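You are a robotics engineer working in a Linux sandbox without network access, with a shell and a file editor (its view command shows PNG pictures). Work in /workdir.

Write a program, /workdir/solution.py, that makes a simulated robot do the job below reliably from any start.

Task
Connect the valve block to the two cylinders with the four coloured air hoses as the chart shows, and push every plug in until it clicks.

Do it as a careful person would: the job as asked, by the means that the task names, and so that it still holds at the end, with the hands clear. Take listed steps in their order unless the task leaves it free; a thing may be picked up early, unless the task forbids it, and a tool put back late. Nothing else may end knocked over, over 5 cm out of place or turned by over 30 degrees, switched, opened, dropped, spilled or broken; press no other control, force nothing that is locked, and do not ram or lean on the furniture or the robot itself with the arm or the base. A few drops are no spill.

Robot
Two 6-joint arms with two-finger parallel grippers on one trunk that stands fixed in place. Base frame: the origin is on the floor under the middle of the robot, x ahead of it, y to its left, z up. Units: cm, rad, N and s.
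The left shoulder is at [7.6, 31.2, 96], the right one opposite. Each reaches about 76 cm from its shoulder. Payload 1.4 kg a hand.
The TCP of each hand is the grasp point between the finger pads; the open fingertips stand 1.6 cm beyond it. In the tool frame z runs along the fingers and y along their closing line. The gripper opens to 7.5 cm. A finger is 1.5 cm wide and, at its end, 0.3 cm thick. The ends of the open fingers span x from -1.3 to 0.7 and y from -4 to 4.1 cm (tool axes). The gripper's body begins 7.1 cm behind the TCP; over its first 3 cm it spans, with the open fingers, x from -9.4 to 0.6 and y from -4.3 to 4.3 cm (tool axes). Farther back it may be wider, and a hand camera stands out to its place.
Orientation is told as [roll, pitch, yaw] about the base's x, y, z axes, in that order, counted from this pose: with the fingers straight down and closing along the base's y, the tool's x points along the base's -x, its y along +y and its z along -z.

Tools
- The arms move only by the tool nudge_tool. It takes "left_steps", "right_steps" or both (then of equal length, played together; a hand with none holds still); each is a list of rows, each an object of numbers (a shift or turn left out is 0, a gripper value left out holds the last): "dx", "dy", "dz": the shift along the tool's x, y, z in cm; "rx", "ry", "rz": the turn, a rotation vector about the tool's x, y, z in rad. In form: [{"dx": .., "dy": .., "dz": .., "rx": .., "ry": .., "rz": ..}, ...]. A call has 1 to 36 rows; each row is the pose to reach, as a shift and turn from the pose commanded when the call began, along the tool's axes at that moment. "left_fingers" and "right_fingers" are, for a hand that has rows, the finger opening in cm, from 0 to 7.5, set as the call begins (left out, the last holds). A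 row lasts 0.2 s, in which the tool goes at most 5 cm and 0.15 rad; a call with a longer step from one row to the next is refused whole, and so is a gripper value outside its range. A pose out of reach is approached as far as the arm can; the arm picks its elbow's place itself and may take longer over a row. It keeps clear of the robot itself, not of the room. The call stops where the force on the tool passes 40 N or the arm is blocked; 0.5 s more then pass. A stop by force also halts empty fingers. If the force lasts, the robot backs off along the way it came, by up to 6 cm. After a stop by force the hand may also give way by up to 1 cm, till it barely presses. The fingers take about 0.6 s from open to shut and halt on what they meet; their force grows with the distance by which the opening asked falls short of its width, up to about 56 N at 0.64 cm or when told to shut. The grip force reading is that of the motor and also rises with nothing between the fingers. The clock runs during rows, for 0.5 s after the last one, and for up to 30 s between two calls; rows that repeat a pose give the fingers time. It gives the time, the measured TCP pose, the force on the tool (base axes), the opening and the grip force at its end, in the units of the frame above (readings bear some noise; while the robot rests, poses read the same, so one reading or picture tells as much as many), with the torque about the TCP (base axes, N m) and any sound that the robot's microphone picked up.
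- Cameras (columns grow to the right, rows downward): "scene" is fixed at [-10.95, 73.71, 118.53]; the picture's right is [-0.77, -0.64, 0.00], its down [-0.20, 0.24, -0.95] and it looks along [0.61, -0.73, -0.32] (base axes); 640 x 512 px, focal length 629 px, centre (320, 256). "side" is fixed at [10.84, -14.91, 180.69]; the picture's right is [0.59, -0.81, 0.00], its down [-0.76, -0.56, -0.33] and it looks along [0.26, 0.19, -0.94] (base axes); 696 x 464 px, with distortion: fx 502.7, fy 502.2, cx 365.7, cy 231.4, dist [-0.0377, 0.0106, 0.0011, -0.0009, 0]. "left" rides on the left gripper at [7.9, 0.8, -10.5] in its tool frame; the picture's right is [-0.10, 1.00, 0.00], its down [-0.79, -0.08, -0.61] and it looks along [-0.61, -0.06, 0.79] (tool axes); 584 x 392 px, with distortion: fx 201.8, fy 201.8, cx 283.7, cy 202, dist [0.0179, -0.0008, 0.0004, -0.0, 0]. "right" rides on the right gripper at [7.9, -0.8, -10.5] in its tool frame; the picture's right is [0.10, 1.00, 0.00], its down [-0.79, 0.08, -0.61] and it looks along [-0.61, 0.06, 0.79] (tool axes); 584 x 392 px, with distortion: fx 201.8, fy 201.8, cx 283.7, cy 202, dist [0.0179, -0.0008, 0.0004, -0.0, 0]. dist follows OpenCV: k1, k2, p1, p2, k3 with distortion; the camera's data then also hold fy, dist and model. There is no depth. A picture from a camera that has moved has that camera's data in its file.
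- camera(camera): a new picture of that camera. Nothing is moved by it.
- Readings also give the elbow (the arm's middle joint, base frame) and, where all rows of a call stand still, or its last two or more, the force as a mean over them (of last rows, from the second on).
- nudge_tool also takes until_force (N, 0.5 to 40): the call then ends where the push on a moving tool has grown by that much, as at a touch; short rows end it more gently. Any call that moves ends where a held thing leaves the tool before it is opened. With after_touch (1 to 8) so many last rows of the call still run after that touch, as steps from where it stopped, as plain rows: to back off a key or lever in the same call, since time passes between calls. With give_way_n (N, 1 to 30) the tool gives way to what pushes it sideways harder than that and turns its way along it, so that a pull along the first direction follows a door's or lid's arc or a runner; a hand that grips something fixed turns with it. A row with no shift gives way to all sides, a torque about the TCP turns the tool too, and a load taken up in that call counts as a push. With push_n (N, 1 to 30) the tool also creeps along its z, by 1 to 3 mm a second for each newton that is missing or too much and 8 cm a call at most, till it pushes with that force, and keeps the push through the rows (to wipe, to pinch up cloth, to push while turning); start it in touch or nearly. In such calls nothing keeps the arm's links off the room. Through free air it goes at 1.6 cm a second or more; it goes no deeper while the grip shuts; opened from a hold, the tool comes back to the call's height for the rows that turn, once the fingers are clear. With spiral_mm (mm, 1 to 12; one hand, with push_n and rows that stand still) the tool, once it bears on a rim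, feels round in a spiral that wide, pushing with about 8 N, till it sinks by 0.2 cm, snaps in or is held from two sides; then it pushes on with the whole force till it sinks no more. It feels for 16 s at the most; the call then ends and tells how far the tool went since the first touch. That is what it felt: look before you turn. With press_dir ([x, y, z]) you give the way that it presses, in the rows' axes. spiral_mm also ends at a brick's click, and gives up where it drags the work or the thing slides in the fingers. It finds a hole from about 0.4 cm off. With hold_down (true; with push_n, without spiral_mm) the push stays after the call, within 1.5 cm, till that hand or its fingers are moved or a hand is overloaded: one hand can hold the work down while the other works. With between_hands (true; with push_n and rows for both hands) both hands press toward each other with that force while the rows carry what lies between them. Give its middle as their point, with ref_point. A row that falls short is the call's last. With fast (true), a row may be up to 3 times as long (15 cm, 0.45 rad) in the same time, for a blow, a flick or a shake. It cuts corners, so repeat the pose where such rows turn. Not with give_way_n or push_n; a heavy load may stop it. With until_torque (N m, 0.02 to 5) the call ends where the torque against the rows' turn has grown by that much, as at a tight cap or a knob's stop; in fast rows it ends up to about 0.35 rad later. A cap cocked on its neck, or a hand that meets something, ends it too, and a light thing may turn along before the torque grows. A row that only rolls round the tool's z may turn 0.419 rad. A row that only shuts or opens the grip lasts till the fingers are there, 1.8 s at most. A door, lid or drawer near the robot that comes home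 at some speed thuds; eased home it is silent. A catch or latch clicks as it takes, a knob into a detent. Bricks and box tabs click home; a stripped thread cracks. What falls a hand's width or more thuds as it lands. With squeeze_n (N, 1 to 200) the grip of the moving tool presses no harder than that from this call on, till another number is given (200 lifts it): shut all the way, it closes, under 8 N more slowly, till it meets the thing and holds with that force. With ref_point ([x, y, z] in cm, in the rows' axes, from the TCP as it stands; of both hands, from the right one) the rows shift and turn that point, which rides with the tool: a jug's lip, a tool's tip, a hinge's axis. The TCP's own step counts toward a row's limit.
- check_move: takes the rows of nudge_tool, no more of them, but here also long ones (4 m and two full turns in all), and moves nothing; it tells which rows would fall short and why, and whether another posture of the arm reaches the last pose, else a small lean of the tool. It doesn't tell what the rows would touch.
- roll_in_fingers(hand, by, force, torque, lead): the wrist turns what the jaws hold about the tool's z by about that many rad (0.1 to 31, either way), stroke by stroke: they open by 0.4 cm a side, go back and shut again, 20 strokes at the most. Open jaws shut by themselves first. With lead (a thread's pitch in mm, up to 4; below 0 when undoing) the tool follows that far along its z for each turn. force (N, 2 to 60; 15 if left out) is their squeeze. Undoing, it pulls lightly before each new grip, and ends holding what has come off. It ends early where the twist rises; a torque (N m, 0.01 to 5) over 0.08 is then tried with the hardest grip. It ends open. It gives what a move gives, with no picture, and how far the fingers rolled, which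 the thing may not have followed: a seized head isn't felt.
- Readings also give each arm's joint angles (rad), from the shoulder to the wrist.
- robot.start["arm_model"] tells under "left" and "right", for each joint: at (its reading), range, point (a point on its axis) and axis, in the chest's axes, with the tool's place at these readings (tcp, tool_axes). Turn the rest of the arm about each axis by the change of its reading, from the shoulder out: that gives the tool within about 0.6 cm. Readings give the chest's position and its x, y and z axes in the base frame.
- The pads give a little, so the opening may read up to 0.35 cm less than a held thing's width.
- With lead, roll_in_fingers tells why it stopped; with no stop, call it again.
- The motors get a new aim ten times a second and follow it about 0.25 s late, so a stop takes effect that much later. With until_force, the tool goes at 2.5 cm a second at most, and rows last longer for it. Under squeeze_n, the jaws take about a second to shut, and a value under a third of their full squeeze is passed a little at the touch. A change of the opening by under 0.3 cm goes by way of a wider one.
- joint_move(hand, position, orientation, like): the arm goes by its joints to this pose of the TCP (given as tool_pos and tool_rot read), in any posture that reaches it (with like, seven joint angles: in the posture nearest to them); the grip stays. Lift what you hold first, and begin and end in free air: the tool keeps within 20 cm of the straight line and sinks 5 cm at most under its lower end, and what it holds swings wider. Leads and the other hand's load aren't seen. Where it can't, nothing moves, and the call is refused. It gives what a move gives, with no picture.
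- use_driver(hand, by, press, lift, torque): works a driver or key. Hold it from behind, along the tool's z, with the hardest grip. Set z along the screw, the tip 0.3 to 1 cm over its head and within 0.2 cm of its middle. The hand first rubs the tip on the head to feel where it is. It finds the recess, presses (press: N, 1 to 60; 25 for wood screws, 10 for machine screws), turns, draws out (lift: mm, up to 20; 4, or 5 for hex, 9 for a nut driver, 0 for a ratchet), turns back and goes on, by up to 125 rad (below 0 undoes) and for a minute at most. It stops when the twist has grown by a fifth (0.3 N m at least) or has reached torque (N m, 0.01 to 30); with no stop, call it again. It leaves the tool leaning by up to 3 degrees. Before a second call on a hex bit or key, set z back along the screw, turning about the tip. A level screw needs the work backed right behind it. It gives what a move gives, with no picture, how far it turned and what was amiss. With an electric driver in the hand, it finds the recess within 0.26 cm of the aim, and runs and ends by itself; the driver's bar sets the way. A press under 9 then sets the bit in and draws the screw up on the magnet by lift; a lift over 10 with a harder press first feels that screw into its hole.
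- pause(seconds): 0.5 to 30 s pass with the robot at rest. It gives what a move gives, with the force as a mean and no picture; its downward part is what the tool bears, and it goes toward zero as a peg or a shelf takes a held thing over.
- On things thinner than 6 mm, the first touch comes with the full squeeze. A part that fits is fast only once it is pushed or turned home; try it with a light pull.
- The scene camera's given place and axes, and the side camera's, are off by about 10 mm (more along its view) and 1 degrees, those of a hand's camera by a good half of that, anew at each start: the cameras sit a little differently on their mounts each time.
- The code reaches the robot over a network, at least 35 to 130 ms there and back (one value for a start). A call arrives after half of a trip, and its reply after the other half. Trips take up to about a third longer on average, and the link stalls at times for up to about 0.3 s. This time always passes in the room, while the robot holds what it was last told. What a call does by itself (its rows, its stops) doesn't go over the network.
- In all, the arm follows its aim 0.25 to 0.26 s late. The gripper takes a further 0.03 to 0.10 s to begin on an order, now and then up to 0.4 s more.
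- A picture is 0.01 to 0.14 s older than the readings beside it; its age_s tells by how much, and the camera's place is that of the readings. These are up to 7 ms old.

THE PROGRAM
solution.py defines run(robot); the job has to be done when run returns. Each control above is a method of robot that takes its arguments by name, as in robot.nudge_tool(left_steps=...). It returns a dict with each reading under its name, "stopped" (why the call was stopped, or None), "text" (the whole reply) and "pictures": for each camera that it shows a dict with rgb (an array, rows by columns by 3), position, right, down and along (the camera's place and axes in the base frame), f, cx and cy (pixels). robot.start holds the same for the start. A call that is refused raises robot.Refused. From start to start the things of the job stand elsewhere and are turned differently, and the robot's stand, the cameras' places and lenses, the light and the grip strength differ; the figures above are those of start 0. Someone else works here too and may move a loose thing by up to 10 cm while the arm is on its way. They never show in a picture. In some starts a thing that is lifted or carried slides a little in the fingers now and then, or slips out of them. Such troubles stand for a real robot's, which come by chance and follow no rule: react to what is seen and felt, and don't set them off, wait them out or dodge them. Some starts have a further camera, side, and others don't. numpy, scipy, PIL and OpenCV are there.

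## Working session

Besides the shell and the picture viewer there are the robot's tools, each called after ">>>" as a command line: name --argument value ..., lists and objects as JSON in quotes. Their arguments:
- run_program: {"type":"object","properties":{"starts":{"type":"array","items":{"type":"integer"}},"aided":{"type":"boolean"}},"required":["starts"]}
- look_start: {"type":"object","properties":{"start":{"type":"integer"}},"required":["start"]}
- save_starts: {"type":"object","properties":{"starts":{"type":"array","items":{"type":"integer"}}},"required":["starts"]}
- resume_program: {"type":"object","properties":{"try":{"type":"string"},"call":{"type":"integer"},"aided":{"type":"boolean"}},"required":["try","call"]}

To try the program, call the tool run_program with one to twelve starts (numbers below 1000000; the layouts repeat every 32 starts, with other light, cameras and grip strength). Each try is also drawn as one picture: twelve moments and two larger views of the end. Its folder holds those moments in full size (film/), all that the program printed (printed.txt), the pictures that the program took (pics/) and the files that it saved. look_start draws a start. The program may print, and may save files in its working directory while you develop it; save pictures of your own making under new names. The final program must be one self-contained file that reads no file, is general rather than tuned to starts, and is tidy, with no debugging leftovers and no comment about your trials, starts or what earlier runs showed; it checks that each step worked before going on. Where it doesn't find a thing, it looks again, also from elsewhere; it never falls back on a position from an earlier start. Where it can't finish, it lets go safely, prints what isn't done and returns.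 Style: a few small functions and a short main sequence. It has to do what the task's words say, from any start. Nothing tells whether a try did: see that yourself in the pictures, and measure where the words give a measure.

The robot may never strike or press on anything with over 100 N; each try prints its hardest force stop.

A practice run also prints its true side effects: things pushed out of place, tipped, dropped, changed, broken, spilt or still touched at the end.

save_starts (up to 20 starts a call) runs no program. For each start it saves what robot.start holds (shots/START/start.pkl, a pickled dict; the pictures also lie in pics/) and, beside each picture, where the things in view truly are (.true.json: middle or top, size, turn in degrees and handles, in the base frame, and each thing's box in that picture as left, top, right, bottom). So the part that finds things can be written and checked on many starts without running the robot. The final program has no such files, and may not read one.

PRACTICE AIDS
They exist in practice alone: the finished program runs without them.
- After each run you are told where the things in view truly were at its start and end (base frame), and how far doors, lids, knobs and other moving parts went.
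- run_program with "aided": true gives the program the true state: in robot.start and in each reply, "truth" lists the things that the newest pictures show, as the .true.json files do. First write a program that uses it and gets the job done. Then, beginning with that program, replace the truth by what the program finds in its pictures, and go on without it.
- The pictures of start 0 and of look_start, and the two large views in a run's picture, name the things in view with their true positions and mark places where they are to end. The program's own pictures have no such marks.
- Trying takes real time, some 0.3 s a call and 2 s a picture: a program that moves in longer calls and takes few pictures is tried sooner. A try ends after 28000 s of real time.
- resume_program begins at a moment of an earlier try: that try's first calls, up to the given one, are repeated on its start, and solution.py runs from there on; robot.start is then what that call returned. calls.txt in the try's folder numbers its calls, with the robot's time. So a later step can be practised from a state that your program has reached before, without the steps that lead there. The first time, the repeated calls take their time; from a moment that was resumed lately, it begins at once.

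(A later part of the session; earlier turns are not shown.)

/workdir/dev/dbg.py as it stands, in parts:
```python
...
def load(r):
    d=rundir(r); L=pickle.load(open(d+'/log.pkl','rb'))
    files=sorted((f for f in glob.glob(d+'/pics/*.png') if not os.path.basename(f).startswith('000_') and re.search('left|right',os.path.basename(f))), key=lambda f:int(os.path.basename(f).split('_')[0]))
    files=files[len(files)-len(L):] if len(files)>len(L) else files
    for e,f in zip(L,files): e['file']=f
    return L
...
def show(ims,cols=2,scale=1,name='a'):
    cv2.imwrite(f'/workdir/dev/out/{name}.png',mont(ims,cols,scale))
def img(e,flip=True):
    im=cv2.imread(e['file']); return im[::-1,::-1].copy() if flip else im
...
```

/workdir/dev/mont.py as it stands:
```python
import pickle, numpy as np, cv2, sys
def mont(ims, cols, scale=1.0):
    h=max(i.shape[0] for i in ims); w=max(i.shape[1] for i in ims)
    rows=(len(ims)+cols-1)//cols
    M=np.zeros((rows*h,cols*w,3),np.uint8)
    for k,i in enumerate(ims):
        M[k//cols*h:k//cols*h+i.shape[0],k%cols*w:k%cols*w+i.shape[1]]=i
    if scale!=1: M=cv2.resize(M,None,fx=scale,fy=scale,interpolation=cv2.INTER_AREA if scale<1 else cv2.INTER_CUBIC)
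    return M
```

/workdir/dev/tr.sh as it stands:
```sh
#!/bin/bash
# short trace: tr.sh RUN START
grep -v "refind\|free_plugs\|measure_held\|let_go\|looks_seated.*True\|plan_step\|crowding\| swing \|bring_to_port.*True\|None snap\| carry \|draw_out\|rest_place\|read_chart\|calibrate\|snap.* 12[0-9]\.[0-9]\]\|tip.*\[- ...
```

```bash
cd /workdir; sed -n 291,600p dev/src/4_job.py
```

```text
        return None
    if fresh:
        arm.held = unrolled(np.diag([1, 0, 1, 1]) @ arm.held)
    spread, start = np.array([0.7, 0.15, 0.5, 0.1, 0.008, 0.008]), inv(eye) @ arm.held
    score, T = fit_edges(pic, start, spread)
    if fresh or score < 0.33 or np.linalg.norm(pic.pixels(T[:3, 3]) - pic.pixels(start[:3, 3])) > 2:
        slid, tipped = (fit_outline(pic, colour, start, np.r_[spread[:4], tilt, 0.002])[1] for tilt in (0.002, 0.15))
        start = slid if fresh or abs(gap(start, tipped)[4]) < 0.12 else tipped
        fits = [fit_edges(pic, start @ frame(turn=(roll, 0, 0)), spread) for roll in (0, np.pi / 6)]
        score, T = max([(score, T)] + fits, key=lambda fit: fit[0])
    if score > 0.27 and np.linalg.norm((eye @ T)[:3, 3]) < 2.8:
        arm.held = unrolled(eye @ T)
        return pic


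def let_go(arm):
    arm.held = None
    arm.follow([arm.aim] * 3, fingers=OPENING)
    T = arm.pose()
    arm.go(frame((-0.5, 0, 4)) @ T, above(frame((-3, 0, 4)) @ T))


def aloft(arm, x, y, z, lean):
    """A pose of the hand above a place, turned or drawn in as far as the arm's reach demands."""
    options = [hand_pose((x, y + pull * np.sign(30 * arm.side - y), z), arm.bearing((x, y)) * turn, lean)
               for pull in (0, 3, 6, 9, 12) for turn in (0, 0.3, 0.6, 1)]
    return next((T for T in options if arm.reaches(T)), options[-1])


def draw_out(job, plan):
    """Draws the held plug backwards along the table, from under whatever lies over it; a snag ends that early."""
    arm, plug, grip, _ = plan
    for length in (3.5, 2) if lever(grip) < 1.5 else (9, 6, 3):
        T = frame(-length * plug[:3, 0] * (1, 1, 0) + (0, 0, 0.8)) @ arm.pose()
        if T[0, 3] > -20 and job.fits(arm, T, 0.2):
            arm.go(T, step=0.5, until_force=18)
            return


def carry(arm, there):
    """Brings the hand to a pose, low over the table where the block allows it."""
    here = arm.pose()
    height = 20 if max(here[0, 3], there[0, 3]) > 0 else 11 if distance(here, there) > 10 else 7
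    arm.go(above(here, 7), above(here, height), above(there, height), there, step=2.5)


def swing(arm, there, landing):
    """Lifts the whole hose over the others by its plug, and lowers it at y = `landing` on the way to a pose."""
    x, y = arm.pose()[:2, 3]
    arm.go(above(arm.pose(), 8), aloft(arm, min(x, 10), y, 30, 1.2), aloft(arm, min(x, 6), y, 51, 1.75), aloft(arm, -5, y, 51, 1.75))
    arm.go(aloft(arm, -5, landing, 51, 1.75), step=2.5)
    arm.go(*[aloft(arm, -5, landing, 51, 1.75)] * 4, aloft(arm, -5, landing, 40, 1.75), step=1.5)
    arm.go(aloft(arm, -5, landing, 32, 1.4), aloft(arm, -7, (landing + there[1, 3]) / 2, 20, 1.0), there, step=2.5)


def lay_down(job, colour, arm, grip, target):
    """Lays the held plug on a free spot. A hose held far from its plug is kept low, as the plug's weight would kink it."""
    there = rest_place(job, colour, arm, grip, target) @ grip
    if lever(grip) < 6:
        if len(job.open_ports(colour)) == 2 and grip[1, 1] > 0:
            swing(arm, above(there, 6), there[1, 3])
        else:
            carry(arm, above(there, 6))
        arm.go(there, step=1)
    elif max(arm.pose()[0, 3], there[0, 3]) < -1:
        arm.go(above(arm.pose(), 6), above(there, 6), there, step=1.2)
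    job.seen[colour] = (arm.pose() @ inv(grip))[:2, 3]


def bring_to_port(job, colour, arm, port):
    """Brings the held plug in front of its port; tells whether the other plug lies on the side of its own port.

    The hose is lowered anew where that plug has come down under the valves' plugs or too far out.
    """
    there = port_pose(port, -4.5, (0, 1)) @ inv(arm.held)
    span = sum(PORTS[other] - PORTS[port] for other in job.open_ports(colour))
    if not span:
        carry(arm, there)
        return True
    side, wanted = np.sign(span), min(abs(span), 12.5)
    landing = wanted - DANGLE
    for _ in range(2):
        swing(arm, above(there, 12), PORTS[port] + side * landing)
        others = free_plugs(job, arm.look(), colour)
        arm.go(there, step=2)
        others = others or free_plugs(job, arm.look(), colour)
        job.seen[colour] = others[0][:2, 3] if others else np.array([-7, PORTS[port]])
        spread = side * (job.seen[colour][1] - PORTS[port])
        if spread < -3 or 0.56 * wanted < spread < 1.5 * wanted:
            break
        landing += np.clip(wanted - spread, -3, 2)
    return spread > -3


def push(arm, *strokes):
    """Moves the held plug through poses, each with a force to press with; tells whether nothing blocked the hand."""
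    path, offset = [arm.aim], arm.to_read(strokes[0][0] @ inv(arm.held)) @ arm.held @ inv(strokes[0][0])
    for k, (goal, force) in enumerate(strokes):
        last, T = path[-1], arm.strained(offset @ goal @ inv(arm.held), np.array(force, float))
        n = int(np.ceil(max(np.linalg.norm(gap(last, T)[:3]) / (3 if k else 0.35), np.linalg.norm(gap(last, T)[3:]) / 0.13, 0.5)))
        path += [last @ shift(gap(last, T) * i / n) for i in range(1, n + 1)]
    return arm.follow(path[1:])


def tip_in_port(arm, colour, port):
    """The held plug's tip relative to the port's mouth, from a new picture; None if the plug is lost."""
    pic = measure_held(arm, colour)
    if pic:
        return apply(pic.tool @ arm.held, (PLUG_TIP, 0, 0)) - (0, PORTS[port], PORT_Z)


def line_up(job, colour, arm, port, offset):
    """Creeps up to the port's mouth in steps that all lead forward, so that the joints' friction stays the same.

    It gives up where the plug has slid so far in the fingers that they would meet the block.
    """
    for depth in (-2.8, -2.0, -1.3, -0.8, -0.45):
        arm.go(port_pose(port, depth, offset) @ inv(arm.held), step=0.6)
        if depth in (-2.8, -1.3) and (tip_in_port(arm, colour, port) is None or not job.fits(arm, port_pose(port) @ inv(arm.held), 0.7, 1.9)):
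            return False
    return True


def press_home(arm, colour, port):
    """Pushes ever harder and rocks the plug more, for as long as it sits in the hole; tells whether it clicked."""
    for top, rock in ((22, 0), (24, 0.08), (27, 0.14)):
        tip = tip_in_port(arm, colour, port)
        if tip is None or tip[0] < 0.45 and (rock or np.linalg.norm(tip[1:]) > 0.3):
            break
        tilts = rock * np.sin(np.linspace(0, 3 * np.pi, 13 if rock else 3))
        strokes = [(0, force) for force in (4, 10, 15, top - 3)] + [(tilt, top) for tilt in tilts] + [(0, 10), (0, 1)]
        push(arm, *[(port_pose(port, 1.2, tip[1:]) @ hinge(np.array([2.8, 0, 0]), (0, tilt, 0)), (force, 0, 0)) for tilt, force in strokes])
        if arm.clicked:
            break
    return arm.clicked


def feel_for_hole(arm, port, dy, dz):
    """Sets the tip on the port and stirs it, pressing lightly; tells whether nothing blocked the hand."""
    stir = [(port_pose(port, 0.4, (dy, 0)), (4, 1.5 * np.sin(a), 1.5 * np.cos(a))) for a in np.arange(10) * 2 * np.pi / 5]
    return push(arm, (port_pose(port, 1.0, (dy, dz)), (0, 0, 0)), *stir, *[(port_pose(port, 0.8, (dy, 0)), (f, 0, 0)) for f in (5, 5, 1)])


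def back_off(arm, colour, port):
    """Pulls the plug lightly away from the port; tells whether it came, or is fast there after all."""
    push(arm, (port_pose(port, -3.6), (0, 0, 0)))
    tip = tip_in_port(arm, colour, port)
    fast = tip is not None and tip[0] > 1.2
    if fast:
        push(arm, (port_pose(port), (0, 0, 0)))
    return not fast


def plug_in(job, colour, arm, port):
    """Feels for the hole, then pushes the plug home; tells whether it is seated.

    A tip that meets the rim slides downwards as the wrist gives way, so it is aimed above the hole.
    """
    for dy, dz in ((0, 0.3), (0, 0.55), (0, -0.1), (0.25, 0.3), (-0.25, 0.3)):
        if not line_up(job, colour, arm, port, (dy, dz)):
            break
        unblocked = feel_for_hole(arm, port, dy, dz)
        if arm.clicked or unblocked and press_home(arm, colour, port) or not back_off(arm, colour, port):
            return True
        if not unblocked:
            break
    return False


def deliver(job, colour, plan, target=None):
    """Puts the held plug into its port, or else on the table, and lets go of it."""
    arm, plug, grip, port = plan
    arm.clicked = seated = False
    try:
        draw_out(job, plan)
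        seated = port and bring_to_port(job, colour, arm, port) and plug_in(job, colour, arm, port)
        if not seated:
            lay_down(job, colour, arm, grip, target)
        job.failed = job.failed + [plug @ grip] if lever(grip) > 1.5 else []
    except Mishap:
        job.failed.append(above(plug, PLUG_Z) @ grip)
        job.seen[colour] = arm.pose()[:2, 3]
    if seated or port and arm.clicked:
        job.seated.append(port)
    let_go(arm)


def set_aside(job, colour, lower):
    """Lifts a loose hose off the one that lies under it at the place `lower`, and lays it down beside that one."""
    job.seen.setdefault(colour, lower)
    job.picture, plugs = locate(job, colour)
    outer_first = sorted(plugs, key=lambda plug: -abs(plug[1, 3]))
    plan = plan_move(job, [plug for plug in outer_first if crowding(job.picture, plug) < 0.08]) or plan_move(job, outer_first)
    if plan and take(job, colour, plan):
        outer = len(plugs) == 2 and plan.plug is outer_first[0]
        deliver(job, colour, plan, (-4, np.sign(lower[1]) * ((42 if abs(lower[1]) < 37 else 24) + 6 * outer)))


def connect(job, colour):
    """Works on one hose until both its plugs are seated."""
    job.failed = []
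    loose = 2 * [other for other in COLOURS if other != colour and len(job.open_ports(other)) == 2]
    for attempt in range(16):
        if not job.open_ports(colour):
            return
        job.picture, plugs = locate(job, colour)
        if not job.picture:
            return
        upper = next((other for other in loose if plugs and lies_across(job.picture, other, colour)), None)
        if upper:
            loose.remove(upper)
            set_aside(job, upper, job.seen[colour])
            continue
        plan = plan_step(job, colour, plugs, attempt)
        if not plan:
            return
        if take(job, colour, plan):
            deliver(job, colour, plan)


def read_chart(job, arm):
    for x, y, z in ((3, 0, 24), (0, 8, 26), (5, -6, 22), (-4, 0, 28), (6, 12, 24)):
        arm.travel(aloft(arm, x, y * arm.side, z, 1.1), fingers=7.5)
        wiring = read_wiring(arm.look())
        if wiring:
            return wiring
    raise Unfinished('the chart could not be read')


def looks_seated(pic, colour, port):
    error, T = fit_outline(pic, colour, inv(pic.pose) @ port_pose(port), np.array([0.5, 0.01, 0.01, 0.3, 0.002, 0.002]))
    return error < 0.4 and distance(pic.pose @ T, port_pose(port)) < 0.5


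def inspect(job):
    """Takes the ports whose plugs are no longer seen in them off the list of seated ones."""
    doubtful = [(colour, port) for colour, ports in job.wiring.items() for port in ports if port in job.seated]
    for y in (10, -10, 0, 18, -18):
        if any(abs(PORTS[port] - y) < 12 for _, port in doubtful):
            pic = view(job, (0, y), 18)
            doubtful = [(colour, port) for colour, port in doubtful if not (pic and looks_seated(pic, colour, port))]
    for _, port in doubtful:
        job.seated.remove(port)


def survey(job):
    for arm in job.arms:
        calibrate(arm)
        job.wiring = job.wiring or read_chart(job, arm)
        note_hoses(job, view(job, (0, 32 * arm.side), 20, [arm]), [colour for colour in COLOURS if colour not in job.seen])


def withdraw(job):
    for arm in job.arms:
        if arm.held is not None:
            let_go(arm)
        arm.park()


def run(robot):
    job = Job(robot)
    try:
        survey(job)
        for _ in range(3):
            for colour in sorted(COLOURS, key=lambda colour: -np.ptp([PORTS[port] for port in job.wiring[colour]])):
                connect(job, colour)
            inspect(job)
            if len(job.seated) == len(PORTS):
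                break
    except (Unfinished, robot.Refused) as reason:
        print('Stopped:', reason)
    withdraw(job)
    missing = [port for port in PORTS if port not in job.seated]
    print('Not connected: port ' + ', '.join(missing) if missing else 'All eight plugs clicked home.')
```

```bash
cd /workdir; cat dev/src/9_trace.py; cat dev/sum.sh; ls runs | tail -5
```

```text
# ---- development tracing ----
import pickle, sys, time
np.set_printoptions(precision=2, suppress=True, linewidth=200)
LOG = []
TRACE = open('trace.txt', 'w')
STACK = []
NOW = {}
def say(*a):
    print(f"{NOW.get('n',0):3d} {NOW.get('time',0):5.0f}", *a, file=TRACE, flush=True)
def brief(v):
    if isinstance(v, np.ndarray) and v.shape == (4, 4):
        return f"<{v[0,3]:.1f} {v[1,3]:.1f} {v[2,3]:.2f} y{np.degrees(heading(v)):.0f} p{np.degrees(np.arcsin(v[2,0])):.0f}>"
    if isinstance(v, Plan): return f"Plan({v.arm.name} {brief(v.plug)} lean {np.arcsin(abs(v.grip[0,2])):.2f} turn {v.grip[1,1]<0} at {v.grip[0,3]:.1f},{v.grip[1,3]:.1f} {v.port})"
    if isinstance(v, (list, tuple)): return '[' + ' '.join(brief(x) for x in v[:4]) + ']'
    if isinstance(v, Arm): return v.name
    if isinstance(v, Picture): return f'pic{v.k}/{v.marks}'
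    if isinstance(v, Job): return ''
    if isinstance(v, (float, np.floating)): return f'{v:.2f}'
    return str(v)
def traced(name, extra=None):
    f = globals()[name]
    def g(*a, **k):
        STACK.append(name)
        try: r = f(*a, **k)
        except Mishap:
            if len(STACK) == 2: say('MISHAP in', name)
            raise
        finally: STACK.pop()
        say(' ' * len(STACK) + name, *[brief(x) for x in a], '->', brief(r), extra(a, r) if extra else '')
        return r
    globals()[name] = g
def true_plugs(colour):
    return ' TRUE ' + ' '.join(f"({t['centre'][0]},{t['centre'][1]},{t['centre'][2]} t{t.get('tilt')})" for t in NOW.get('truth', []) if t['name'] == colour + ' plug') if 'truth' in NOW else ''
for n_ in ('locate', 'plan_step', 'take', 'carry', 'swing', 'bring_to_port', 'crowding', 'lay_down', 'plug_in', 'study', 'draw_out', 'connect', 'let_go', 'rest_place', 'read_chart', 'looks_seated', 'refind', 'free_plugs', 'inspect', 'set_aside'):
    if n_ in globals(): traced(n_)
traced('calibrate', lambda a, r: f'{a[0].x[:4]} {np.degrees(a[0].x[6:11])} {a[0].x[14:17]}')
traced('measure_held', lambda a, r: f"held {(hand_pose((0,0,0),0,0.65) @ a[0].held)[:3,3]} pitch {np.degrees(np.arcsin((hand_pose((0,0,0),0,0.65) @ a[0].held)[2,0])):.1f} w {a[0].get('grip_width')}")
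traced('tip_in_port', lambda a, r: true_plugs(a[1]))
_push = push
def push(arm, *strokes):
    before = apply(arm.pose() @ arm.held, (PLUG_TIP, 0, 0)) - apply(strokes[0][0], (PLUG_TIP, 0, 0)) * [0, 1, 0] - (0, 0, PORT_Z)
    r = _push(arm, *strokes); say('  push from', before, 'F', max(f[0] for _, f in strokes), '->', arm.clicked, arm.get('force')); return r
_go = Arm.go
def go_(self, *goals, **k):
    r = _go(self, *goals, **k)
    if STACK[-1:] == ['swing'] and SNAP and 30 < goals[-1][2, 3] < 45:
        self.robot.camera(camera='scene'); T = self.pose()
        say('   snap', np.round(T[:3, 3] + (self.x[0], self.x[1], 74), 1), f'yaw {np.degrees(np.arctan2(T[1,2],T[0,2])):.0f}', true_plugs(NOW['colour']))
    return r
Arm.go = go_
SNAP = False
_take = take
def take(job, colour, plan):
    NOW['colour'] = colour; return _take(job, colour, plan)
_look = Arm.look
def look_(self, **k):
    pic = _look(self, **k); pic.k = len(LOG)
    LOG.append(dict(raw=NOW['raw'], pose=pic.pose, tool=pic.tool, marks=pic.marks, arm=self.name, n=NOW['n'], stack=list(STACK), held=None if self.held is None else self.held.copy(), truth=NOW.get('truth'), width=float(self.get('grip_width')), x=self.x.copy()))
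    return pic
Arm.look = look_
class Spy:
    def __init__(s, r): s.r = r; s.start = r.start; s.Refused = r.Refused
    def __getattr__(s, name):
        f = getattr(s.r, name)
        def g(**a):
            r = f(**a); NOW['n'] = NOW.get('n', 0) + 1
            if 'time' in r: NOW['time'] = r['time']
            if 'truth' in r: NOW['truth'] = r['truth']
            if name == 'camera':
                raw = dict(r['pictures'][a['camera']]); NOW['raw'] = raw
            if r.get('stopped') or r.get('heard'): say('   !!', STACK[-1:], r.get('stopped'), r.get('heard'))
            return r
        return g
_run = run
def run(robot):
    t = time.time()
    try: _run(Spy(robot))
    finally:
        for e in LOG: e['raw']['rgb'] = cv2.imencode('.png', e['raw']['rgb'])[1] if False else None
        pickle.dump(LOG, open('log.pkl', 'wb')); print('real', round(time.time() - t), 'cpu', round(time.process_time()))
#!/bin/bash
# unusual events only
/workdir/dev/tr.sh $1 $2 | grep -v "push from\|tip \|snap\|study\| locate\|lay_down" | sed 's/lean //; s/ at / /; s/ -> None//; s/stopped in row.*hand): //; s/; the comm.*//; s/Plan//' | cut -c1-${3:-110}
033_start57
033_start58
033_start59
033_start62
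033_start63
```

```bash
cd /workdir; dev/sum.sh 33 58 | head -120
```

```text
 49    66  take  yellow (L <21.1 31.5 0.93 y-14 p-2> 0.65 -0.5,0.0 2) -> True 
 66   102  plug_in  yellow L 2 -> True 
 81   123  take  yellow (R <-6.6 -9.4 0.93 y-33 p1> 0.65 -0.5,0.0 D) -> True 
 93   145  plug_in  yellow R D -> True 
107   160  take  blue (R <7.8 -29.9 0.88 y14 p0> 0.65 -0.5,0.0 3) -> True 
126   203  plug_in  blue R 3 -> True 
141   223  take  blue (L <-7.3 9.9 0.88 y37 p-0> 0.65 -0.5,0.0 A) -> True 
153   244  plug_in  blue L A -> True 
168   262  take  red (R <10.2 -41.4 0.93 y20 p-1> 0.65 -0.5,0.0 1) -> True 
185   299  plug_in  red R 1 -> True 
200   320  take  red (L <-4.4 14.3 0.86 y16 p-0> 0.65 -0.5,0.0 B) -> True 
223   353  plug_in  red L B -> True 
236   371  take  green (L <9.2 44.1 0.95 y-23 p3> 0.30 -0.3,0.0 None) -> True 
259   410  take  green (R <-7.9 -8.9 0.88 y4 p0> 0.30 -0.3,0.0 None) -> False 
273   422  take  green (R <-7.9 -8.9 0.90 y5 p1> 0.30 -0.3,0.0 None) -> False 
287   435  take  green (R <-7.9 -8.9 0.90 y5 p1> 0.60 -0.5,0.0 None) -> False 
301   448  take  green (R <-10.0 -2.4 0.94 y9 p-2> 0.65 -0.5,0.0 4) -> False 
315   460  take  green (R <-10.0 -2.4 0.93 y8 p-1> 0.65 -0.5,0.0 4) -> False 
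329   473  take  green (R <-9.9 -2.4 0.91 y8 p-1> 0.30 -0.3,0.0 None) -> False 
343   486  take  green (R <-9.9 -2.4 0.93 y8 p-1> 0.30 -0.3,0.0 None) -> False 
357   498  take  green (R <-7.9 -8.9 0.92 y5 p2> 0.60 -0.5,0.0 None) -> False 
371   511  take  green (R <-8.0 -8.9 0.88 y6 p0> 0.28 -0.3,-0.1 None) -> False 
385   524  take  green (R <-7.9 -8.9 0.88 y5 p0> 0.28 -0.3,-0.1 None) -> False 
399   536  take  green (R <-9.9 -2.4 0.92 y9 p-1> 0.28 -0.3,-0.1 None) -> False 
413   549  take  green (R <-9.9 -2.4 0.92 y8 p-1> 0.28 -0.3,-0.1 None) -> False 
427   562  take  green (R <-9.9 -2.4 0.91 y8 p-0> 0.55 -0.4,-0.2 None) -> False 
441   575  take  green (R <-9.9 -2.4 0.98 y8 p-0> 0.55 -0.4,-0.2 None) -> False 
455   588  take  green (R <-10.0 -2.4 0.95 y8 p-2> 0.95 -0.8,0.0 4) -> False 
457   589  looks_seated pic137/9 red 1 -> False 
457   589  looks_seated pic137/9 red B -> False 
457   589  looks_seated pic137/9 yellow 2 -> False 
457   589  looks_seated pic137/9 blue A -> False 
459   591  looks_seated pic138/9 red 1 -> False 
459   591  looks_seated pic138/9 red B -> False 
459   591  looks_seated pic138/9 yellow 2 -> False 
459   591  looks_seated pic138/9 blue A -> False 
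462   594  looks_seated pic139/14 red 1 -> False 
462   594 inspect  
483   616  take  red (R <-1.2 6.5 3.55 y-3 p7> 0.75 -0.5,0.0 1) -> True 
498   633  take  red (R <-1.0 6.5 3.39 y-3 p9> 0.65 -0.8,0.0 1) -> True 
511   654  take  red (R <-0.5 7.4 0.90 y0 p0> 0.45 -6.0,0.0 None) -> True 
526   679  take  red (R <-0.2 7.6 0.90 y0 p0> 0.60 -5.1,0.0 None) -> False 
538   692  take  red (R <-1.5 6.4 3.76 y-1 p8> 0.95 -0.8,0.0 1) -> True 
550   710  plug_in  red R 1 -> True 
563   725  take  green (R <-7.9 -8.8 0.89 y7 p-0> 0.30 -0.3,0.0 None) -> True 
582   758  take  green (R <-3.7 -31.0 0.88 y1 p0> 0.30 -0.3,0.0 None) -> True 
602   788  take  green (R <-4.6 -21.2 0.90 y15 p1> 0.65 -0.5,-0.3 4) -> True 
619   824  plug_in  green R 4 -> True 
633   839  take  green (R <-4.4 -14.3 0.87 y-17 p1> 0.65 -0.5,0.0 C) -> True 
645   860  plug_in  green R C -> True 
649   866  looks_seated pic193/10 yellow D -> False 
651   869 inspect  
```

```bash
cd /workdir; ls runs/033_start58 runs/033_start58/film; cat runs/033_start58/printed.txt
```

```text
runs/033_start58:
calls.txt
film
film.png
log.pkl
pics
printed.txt
solution.py
trace.txt

runs/033_start58/film:
00_0s.png
01_36s.png
02_60s.png
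03_102s.png
04_148s.png
05_217s.png
06_274s.png
07_379s.png
08_522s.png
09_679s.png
10_754s.png
11_872s.png
All eight plugs clicked home.
real 1267 cpu 97
```

```bash
cd /workdir; awk '$1>=236 && $1<=276' runs/033_start58/trace.txt | cut -c1-200 | head -60; echo; awk '$1>=455 && $1<=565' runs/033_start58/trace.txt | cut -c1-190 | grep -v "free_plugs\|crowding\|study" | head -80; cat dev/dbg.py
```

```text
236   371  take  green Plan(left <9.2 44.1 0.95 y-23 p3> lean 0.30 turn False at -0.3,0.0 None) -> True 
237   373  draw_out  Plan(left <9.2 44.1 0.95 y-23 p3> lean 0.30 turn False at -0.3,0.0 None) -> None 
237   373   rest_place  green left <-0.3 0.0 0.70 y180 p-17> None -> <-11.0 -2.2 1.10 y0 p0> 
241   390   swing left <-11.3 -2.2 6.00 y180 p-17> -2.25 -> None 
242   392  lay_down  green left <-0.3 0.0 0.70 y180 p-17> None -> None 
244   395  let_go left -> None 
247   398    free_plugs  pic77/8 green -> [<-9.9 -2.5 0.91 y8 p-1> <-7.9 -8.9 0.88 y4 p0>] 
247   398   study  green -> [pic77/8 [<-9.9 -2.5 0.91 y8 p-1> <-7.9 -8.9 0.88 y4 p0>]] 
247   398  locate  green -> [pic77/8 [<-9.9 -2.5 0.91 y8 p-1> <-7.9 -8.9 0.88 y4 p0>]] 
247   398   crowding pic77/8 <-9.9 -2.5 0.91 y8 p-1> -> 0.19 
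247   398   crowding pic77/8 <-9.9 -2.5 0.91 y8 p-1> -> 0.19 
247   398   crowding pic77/8 <-7.9 -8.9 0.88 y4 p0> -> 0.00 
247   398  plan_step  green [<-9.9 -2.5 0.91 y8 p-1> <-7.9 -8.9 0.88 y4 p0>] 1 -> Plan(right <-7.9 -8.9 0.88 y4 p0> lean 0.30 turn False at -0.3,0.0 None) 
249   400   refind pic78/5 green <-7.9 -8.9 0.88 y4 p0> 1 -> <-7.9 -8.9 0.91 y5 p-1> 
251   401   refind pic79/5 green <-7.9 -8.9 0.91 y5 p-1> 1 -> <-7.9 -8.9 0.94 y5 p-2> 
253   402   refind pic80/5 green <-7.9 -8.9 0.94 y5 p0> 0 -> <-7.8 -8.8 0.87 y5 p-0> 
259   410   let_go right -> None 
259   410  take  green Plan(right <-7.9 -8.9 0.88 y4 p0> lean 0.30 turn False at -0.3,0.0 None) -> False 
261   411    free_plugs  pic81/7 green -> [<-7.9 -8.9 0.90 y5 p1> <-10.0 -2.5 0.93 y8 p-2>] 
261   411   study  green -> [pic81/7 [<-7.9 -8.9 0.90 y5 p1> <-10.0 -2.5 0.93 y8 p-2>]] 
261   411  locate  green -> [pic81/7 [<-7.9 -8.9 0.90 y5 p1> <-10.0 -2.5 0.93 y8 p-2>]] 
261   411   crowding pic81/7 <-10.0 -2.5 0.93 y8 p-2> -> 0.19 
261   411   crowding pic81/7 <-7.9 -8.9 0.90 y5 p1> -> 0.00 
261   411   crowding pic81/7 <-10.0 -2.5 0.93 y8 p-2> -> 0.19 
261   411  plan_step  green [<-7.9 -8.9 0.90 y5 p1> <-10.0 -2.5 0.93 y8 p-2>] 2 -> Plan(right <-7.9 -8.9 0.90 y5 p1> lean 0.30 turn False at -0.3,0.0 None) 
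263   413   refind pic82/5 green <-7.9 -8.9 0.90 y5 p1> 1 -> <-7.9 -8.9 0.95 y5 p3> 
265   414   refind pic83/5 green <-7.9 -8.9 0.95 y5 p3> 1 -> <-7.8 -8.9 0.95 y5 p3> 
267   415   refind pic84/4 green <-7.8 -8.9 0.95 y5 p0> 0 -> <-7.9 -8.9 0.88 y5 p-0> 
273   422   let_go right -> None 
273   422  take  green Plan(right <-7.9 -8.9 0.90 y5 p1> lean 0.30 turn False at -0.3,0.0 None) -> False 
275   424    free_plugs  pic85/7 green -> [<-7.9 -8.9 0.90 y5 p1> <-10.0 -2.4 0.92 y8 p-1>] 
275   424   study  green -> [pic85/7 [<-7.9 -8.9 0.90 y5 p1> <-10.0 -2.4 0.92 y8 p-1>]] 
275   424  locate  green -> [pic85/7 [<-7.9 -8.9 0.90 y5 p1> <-10.0 -2.4 0.92 y8 p-1>]] 
275   424   crowding pic85/7 <-10.0 -2.4 0.92 y8 p-1> -> 0.18 
275   424   crowding pic85/7 <-7.9 -8.9 0.90 y5 p1> -> 0.00 
275   424   crowding pic85/7 <-10.0 -2.4 0.92 y8 p-1> -> 0.18 
275   424  plan_step  green [<-7.9 -8.9 0.90 y5 p1> <-10.0 -2.4 0.92 y8 p-1>] 3 -> Plan(right <-7.9 -8.9 0.90 y5 p1> lean 0.60 turn False at -0.5,0.0 None) 

455   588   let_go right -> None 
455   588  take  green Plan(right <-10.0 -2.4 0.95 y8 p-2> lean 0.95 turn False at -0.8,0.0 4) -> False 
455   588 connect  green -> None 
457   589  looks_seated pic137/9 red 1 -> False 
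457   589  looks_seated pic137/9 red B -> False 
457   589  looks_seated pic137/9 yellow 2 -> False 
457   589  looks_seated pic137/9 yellow D -> True 
457   589  looks_seated pic137/9 blue 3 -> True 
457   589  looks_seated pic137/9 blue A -> False 
459   591  looks_seated pic138/9 red 1 -> False 
459   591  looks_seated pic138/9 red B -> False 
459   591  looks_seated pic138/9 yellow 2 -> False 
459   591  looks_seated pic138/9 blue A -> False 
462   594  looks_seated pic139/14 red 1 -> False 
462   594  looks_seated pic139/14 red B -> True 
462   594  looks_seated pic139/14 yellow 2 -> True 
462   594  looks_seated pic139/14 blue A -> True 
462   594 inspect  -> None 
462   594 connect  yellow -> None 
462   594 connect  blue -> None 
473   607  locate  red -> [pic144/14 [<-1.2 6.5 3.55 y-3 p7>]] 
473   607  plan_step  red [<-1.2 6.5 3.55 y-3 p7>] 0 -> Plan(right <-1.2 6.5 3.55 y-3 p7> lean 0.75 turn False at -0.5,0.0 1) 
475   610   refind pic145/15 red <-1.2 6.5 3.55 y-3 p7> 1 -> <-1.6 6.3 4.38 y0 p2> 
477   611   refind pic146/13 red <-1.6 6.3 4.38 y0 p2> 1 -> <-1.7 6.3 4.40 y-1 p3> 
479   612   refind pic147/13 red <-1.7 6.3 4.40 y-1 p0> 0 -> <-2.0 6.3 4.49 y-1 p-0> 
483   616   measure_held right red True -> pic148/9 held [ 0.18  0.   -0.82] pitch -5.9 w 1.91
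483   616  take  red Plan(right <-1.2 6.5 3.55 y-3 p7> lean 0.75 turn False at -0.5,0.0 1) -> True 
484   618    !! ['draw_out'] stopped in row 6 (right hand): the force on the tool changed by as much as was asked; the commanded pose now lies on the row's line, as far along as the tool got
484   618 MISHAP in draw_out
486   621  let_go right -> None 
488   624  locate  red -> [pic149/14 [<-1.0 6.5 3.39 y-3 p9>]] 
488   624  plan_step  red [<-1.0 6.5 3.39 y-3 p9>] 1 -> Plan(right <-1.0 6.5 3.39 y-3 p9> lean 0.65 turn False at -0.8,0.0 1) 
490   626   refind pic150/13 red <-1.0 6.5 3.39 y-3 p9> 1 -> <-1.7 6.3 4.35 y-1 p3> 
492   628   refind pic151/14 red <-1.7 6.3 4.35 y-1 p3> 1 -> <-1.6 6.3 4.35 y-1 p3> 
494   629   refind pic152/12 red <-1.6 6.3 4.35 y-1 p0> 0 -> <-2.1 6.3 4.51 y-1 p-0> 
498   633   measure_held right red True -> pic153/12 held [ 1.51  0.01 -1.14] pitch 0.4 w 1.9
498   633  take  red Plan(right <-1.0 6.5 3.39 y-3 p9> lean 0.65 turn False at -0.8,0.0 1) -> True 
499   636    !! ['draw_out'] stopped in row 6 (right hand): the force on the tool changed by as much as was asked; the commanded pose now lies on the row's line, as far along as the tool got
499   636 MISHAP in draw_out
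501   638  let_go right -> None 
507   644  locate  red -> [pic156/14 [<-1.4 6.6 3.58 y-3 p7>]] 
507   644  plan_step  red [<-1.4 6.6 3.58 y-3 p7>] 2 -> Plan(right <-0.5 7.4 0.90 y0 p0> lean 0.45 turn False at -6.0,0.0 None) 
511   654  take  red Plan(right <-0.5 7.4 0.90 y0 p0> lean 0.45 turn False at -6.0,0.0 None) -> True 
512   657    !! ['draw_out'] stopped in row 11 (right hand): the force on the tool changed by as much as was asked; the commanded pose now lies on the row's line, as far along as the tool go
512   657 MISHAP in draw_out
514   660  let_go right -> None 
520   666  locate  red -> [pic159/13 [<-0.9 6.8 2.96 y-4 p8>]] 
520   666  plan_step  red [<-0.9 6.8 2.96 y-4 p8>] 3 -> Plan(right <-0.2 7.6 0.90 y0 p0> lean 0.60 turn False at -5.1,0.0 None) 
526   679   let_go right -> None 
526   679  take  red Plan(right <-0.2 7.6 0.90 y0 p0> lean 0.60 turn False at -5.1,0.0 None) -> False 
528   681  locate  red -> [pic160/13 [<-1.5 6.4 3.76 y-1 p8>]] 
528   681  plan_step  red [<-1.5 6.4 3.76 y-1 p8>] 4 -> Plan(right <-1.5 6.4 3.76 y-1 p8> lean 0.95 turn False at -0.8,0.0 1) 
530   684   refind pic161/13 red <-1.5 6.4 3.76 y-1 p8> 1 -> <-1.9 6.3 4.40 y-0 p3> 
532   686   refind pic162/12 red <-1.9 6.3 4.40 y-0 p3> 1 -> <-2.0 6.3 4.44 y-1 p4> 
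534   687   refind pic163/12 red <-2.0 6.3 4.44 y-1 p0> 0 -> <-2.5 6.3 4.47 y-1 p-0> 
538   692   measure_held right red True -> pic164/12 held [ 0.71 -0.06 -1.07] pitch -17.0 w 1.89
538   692  take  red Plan(right <-1.5 6.4 3.76 y-1 p8> lean 0.95 turn False at -0.8,0.0 1) -> True 
539   694    !! ['draw_out'] None pop
539   694  draw_out  Plan(right <-1.5 6.4 3.76 y-1 p8> lean 0.95 turn False at -0.8,0.0 1) -> None 
540   696   carry right <-8.9 6.4 6.31 y-180 p-54> -> None 
540   696  bring_to_port  red right 1 -> True 
542   697    measure_held right red -> pic165/16 held [ 1.32 -0.   -1.31] pitch -17.2 w 1.89
542   697   tip_in_port right red 1 -> [-2.43 -0.37 -0.06]  TRUE (46.9,1.2,78.5 t90) (42.5,-6.0,78.5 t90)
545   699    measure_held right red -> pic166/14 held [ 1.36 -0.01 -1.32] pitch -17.2 w 1.89
545   699   tip_in_port right red 1 -> [-1.34  0.29  0.42]  TRUE (46.9,1.2,78.5 t90) (43.5,-5.4,78.9 t91)
548   705   push from [-0.68  0.01  0.14] F 5 -> False [-4.6 -1.5  0.9]
549   705    measure_held right red -> pic167/13 held [ 1.3  -0.02 -1.3 ] pitch -17.2 w 1.88
549   705   tip_in_port right red 1 -> [ 0.92 -0.01 -0.05]  TRUE (46.9,1.2,78.5 t90) (45.8,-5.7,78.5 t90)
550   710    !! ['plug_in'] None snap
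550   710   push from [ 1.   -0.03 -0.06] F 22 -> True [ 1.5 -0.3  0.9]
550   710  plug_in  red right 1 -> True 
552   713  let_go right -> None 
552   713 connect  red -> None 
554   716  locate  green -> [pic168/10 [<-7.9 -8.8 0.89 y7 p-0> <-9.9 -2.5 0.96 y10 p-4>]] 
554   716  plan_step  green [<-7.9 -8.8 0.89 y7 p-0> <-9.9 -2.5 0.96 y10 p-4>] 0 -> Plan(right <-7.9 -8.8 0.89 y7 p-0> lean 0.30 turn False at -0.3,0.0 None) 
556   718   refind pic169/11 green <-7.9 -8.8 0.89 y7 p-0> 1 -> <-7.9 -8.8 0.89 y6 p-1> 
558   719   refind pic170/12 green <-7.9 -8.8 0.89 y6 p-1> 1 -> <-8.0 -8.8 0.95 y7 p-3> 
560   720   refind pic171/9 green <-8.0 -8.8 0.95 y7 p0> 0 -> <-7.8 -8.8 0.79 y7 p-0> 
563   725  take  green Plan(right <-7.9 -8.8 0.89 y7 p-0> lean 0.30 turn False at -0.3,0.0 None) -> True 
564   727  draw_out  Plan(right <-7.9 -8.8 0.89 y7 p-0> lean 0.30 turn False at -0.3,0.0 None) -> None 
import sys, pickle, glob, os, json, re
sys.path.insert(0,'/workdir/dev')
import numpy as np, cv2
from main import *
from mont import mont
np.set_printoptions(precision=2, suppress=True, linewidth=200)
def rundir(r):
    if isinstance(r,tuple): return "/workdir/runs/%03d_start%d"%r
    return sorted(glob.glob(f'/workdir/runs/{int(r):03d}_start*'))[0] if str(r).isdigit() else glob.glob('/workdir/runs/'+r+'*')[0]
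def load(r):
    d=rundir(r); L=pickle.load(open(d+'/log.pkl','rb'))
    files=sorted((f for f in glob.glob(d+'/pics/*.png') if not os.path.basename(f).startswith('000_') and re.search('left|right',os.path.basename(f))), key=lambda f:int(os.path.basename(f).split('_')[0]))
    files=files[len(files)-len(L):] if len(files)>len(L) else files
    for e,f in zip(L,files): e['file']=f
    return L
def pic(e):
    raw=dict(e['raw']); raw['rgb']=cv2.imread(e['file'])[...,::-1].copy()
    p=Picture(raw); p.pose=e['pose']; p.tool=e['tool']; p.marks=e['marks']; return p
def show(ims,cols=2,scale=1,name='a'):
    cv2.imwrite(f'/workdir/dev/out/{name}.png',mont(ims,cols,scale))
def img(e,flip=True):
    im=cv2.imread(e['file']); return im[::-1,::-1].copy() if flip else im
class Fake:
    def __init__(s,n): s.start=pickle.load(open(f'/workdir/shots/{n}/start.pkl','rb'))
def fakejob(n=10,y=-2):
    j=Job(Fake(n)); j.wiring={'red': '1B', 'yellow': '2D', 'blue': '3A', 'green': '4C'}
    for a in j.arms: a.x[1]=y
    return j
def overlay(e,T,colour=None,half=45,z=5):
    """T in camera frame"""
    p=pic(e); c=p.pixels(T[:3,3]).astype(int); im=cv2.imread(e['file'])
    M=np.array([[z,0,z*(half-c[0])],[0,z,z*(half-c[1])]],float)
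    out=cv2.warpAffine(im,M,(2*half*z,2*half*z),flags=cv2.INTER_CUBIC)
    for part in PARTS:
        q=p.pixels(apply(T,part))*z+M[:,2]; cv2.polylines(out,[cv2.convexHull(q.astype(np.int32))],True,(255,0,255),1)
    outs=[out[::-1,::-1]]
    if colour: outs.append(cv2.warpAffine((np.dstack([p.maps['black'],p.maps[colour],p.maps['brass']])*255).astype(np.uint8),M,(2*half*z,2*half*z))[::-1,::-1])
    return outs
```

```bash
cd /workdir; sed -n 252,260p runs/033_start58/calls.txt | cut -c1-330; grep calibrate runs/033_start58/trace.txt; cat > dev/q.py <<'E'
from dbg import *
L=load((33,58))
for k in range(60,172,6):
    e=L[k]; print(k,e['arm'],e['n'],e['marks'],e['x'][:4],np.degrees(e['x'][6:11]),e['x'][14:17])
show([img(L[k]) for k in (77,80,137,139)],2,1.3)
E
cd dev; python3 q.py
```

```text
252 402.5 s nudge_tool
253 402.5 s camera
254 403.5 s nudge_tool
255 404.3 s nudge_tool
256 406.6 s nudge_tool
257 407.4 s nudge_tool
258 408.7 s nudge_tool
259 409.5 s nudge_tool
260 410.7 s nudge_tool
 15    19 calibrate left -> None [ 47.13 -12.43  -0.01   0.2 ] [-0.99  0.44  1.06 -0.6   2.11] [-0.65  0.2  -1.46]
 34    45 calibrate right -> None [ 48.18 -12.27  -0.01  -0.11] [-1.05  0.65 -1.66 -0.03 -3.28] [ 0.06  0.07 -0.39]
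60 right 184 12 [ 48.21 -12.12   0.    -0.02] [-1.05  0.4  -1.38 -0.22 -3.48] [ 0.03  0.09 -0.35]
66 left 204 16 [ 47.26 -12.36  -0.     0.35] [-1.    0.22  1.31 -0.71  2.32] [-0.69  0.17 -1.47]
72 left 222 12 [ 47.25 -12.35   0.     0.38] [-0.99  0.23  1.39 -0.76  2.36] [-0.69  0.16 -1.47]
78 right 249 5 [ 48.19 -12.13   0.    -0.  ] [-1.1   0.45 -1.38 -0.22 -3.47] [ 0.04  0.09 -0.36]
84 right 267 4 [ 48.19 -12.13   0.    -0.  ] [-1.09  0.44 -1.37 -0.21 -3.46] [ 0.03  0.09 -0.36]
90 right 291 4 [ 48.19 -12.13   0.    -0.01] [-1.07  0.43 -1.36 -0.21 -3.46] [ 0.03  0.09 -0.36]
96 right 309 4 [ 48.19 -12.13   0.    -0.01] [-1.06  0.43 -1.36 -0.2  -3.45] [ 0.03  0.09 -0.36]
102 right 333 5 [ 48.2  -12.13   0.    -0.  ] [-1.05  0.43 -1.36 -0.18 -3.44] [ 0.03  0.09 -0.36]
108 right 351 5 [ 48.2  -12.13   0.    -0.  ] [-1.05  0.43 -1.36 -0.17 -3.43] [ 0.03  0.09 -0.36]
114 right 375 4 [ 48.2  -12.13   0.    -0.  ] [-1.04  0.42 -1.36 -0.16 -3.42] [ 0.03  0.1  -0.37]
120 right 393 5 [ 48.2  -12.13  -0.    -0.  ] [-1.03  0.42 -1.36 -0.16 -3.41] [ 0.03  0.1  -0.37]
126 right 417 5 [ 48.2  -12.13  -0.    -0.01] [-1.03  0.41 -1.36 -0.16 -3.41] [ 0.03  0.09 -0.37]
132 right 435 6 [ 48.2  -12.13   0.    -0.01] [-1.01  0.39 -1.34 -0.17 -3.41] [ 0.03  0.09 -0.37]
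138 right 459 9 [ 48.2  -12.12   0.    -0.02] [-0.97  0.33 -1.29 -0.18 -3.42] [ 0.03  0.08 -0.37]
144 right 473 14 [ 48.2  -12.12   0.    -0.03] [-0.95  0.33 -1.3  -0.18 -3.42] [ 0.03  0.08 -0.37]
150 right 490 13 [ 48.21 -12.11   0.    -0.03] [-0.98  0.33 -1.29 -0.2  -3.46] [ 0.03  0.08 -0.36]
156 right 507 14 [ 48.22 -12.11   0.    -0.04] [-0.94  0.3  -1.3  -0.2  -3.45] [ 0.03  0.08 -0.35]
162 right 532 12 [ 48.22 -12.11   0.    -0.06] [-0.95  0.31 -1.3  -0.21 -3.46] [ 0.04  0.08 -0.33]
168 right 554 10 [ 48.23 -12.11   0.    -0.07] [-0.93  0.29 -1.3  -0.21 -3.46] [ 0.03  0.08 -0.33]
```

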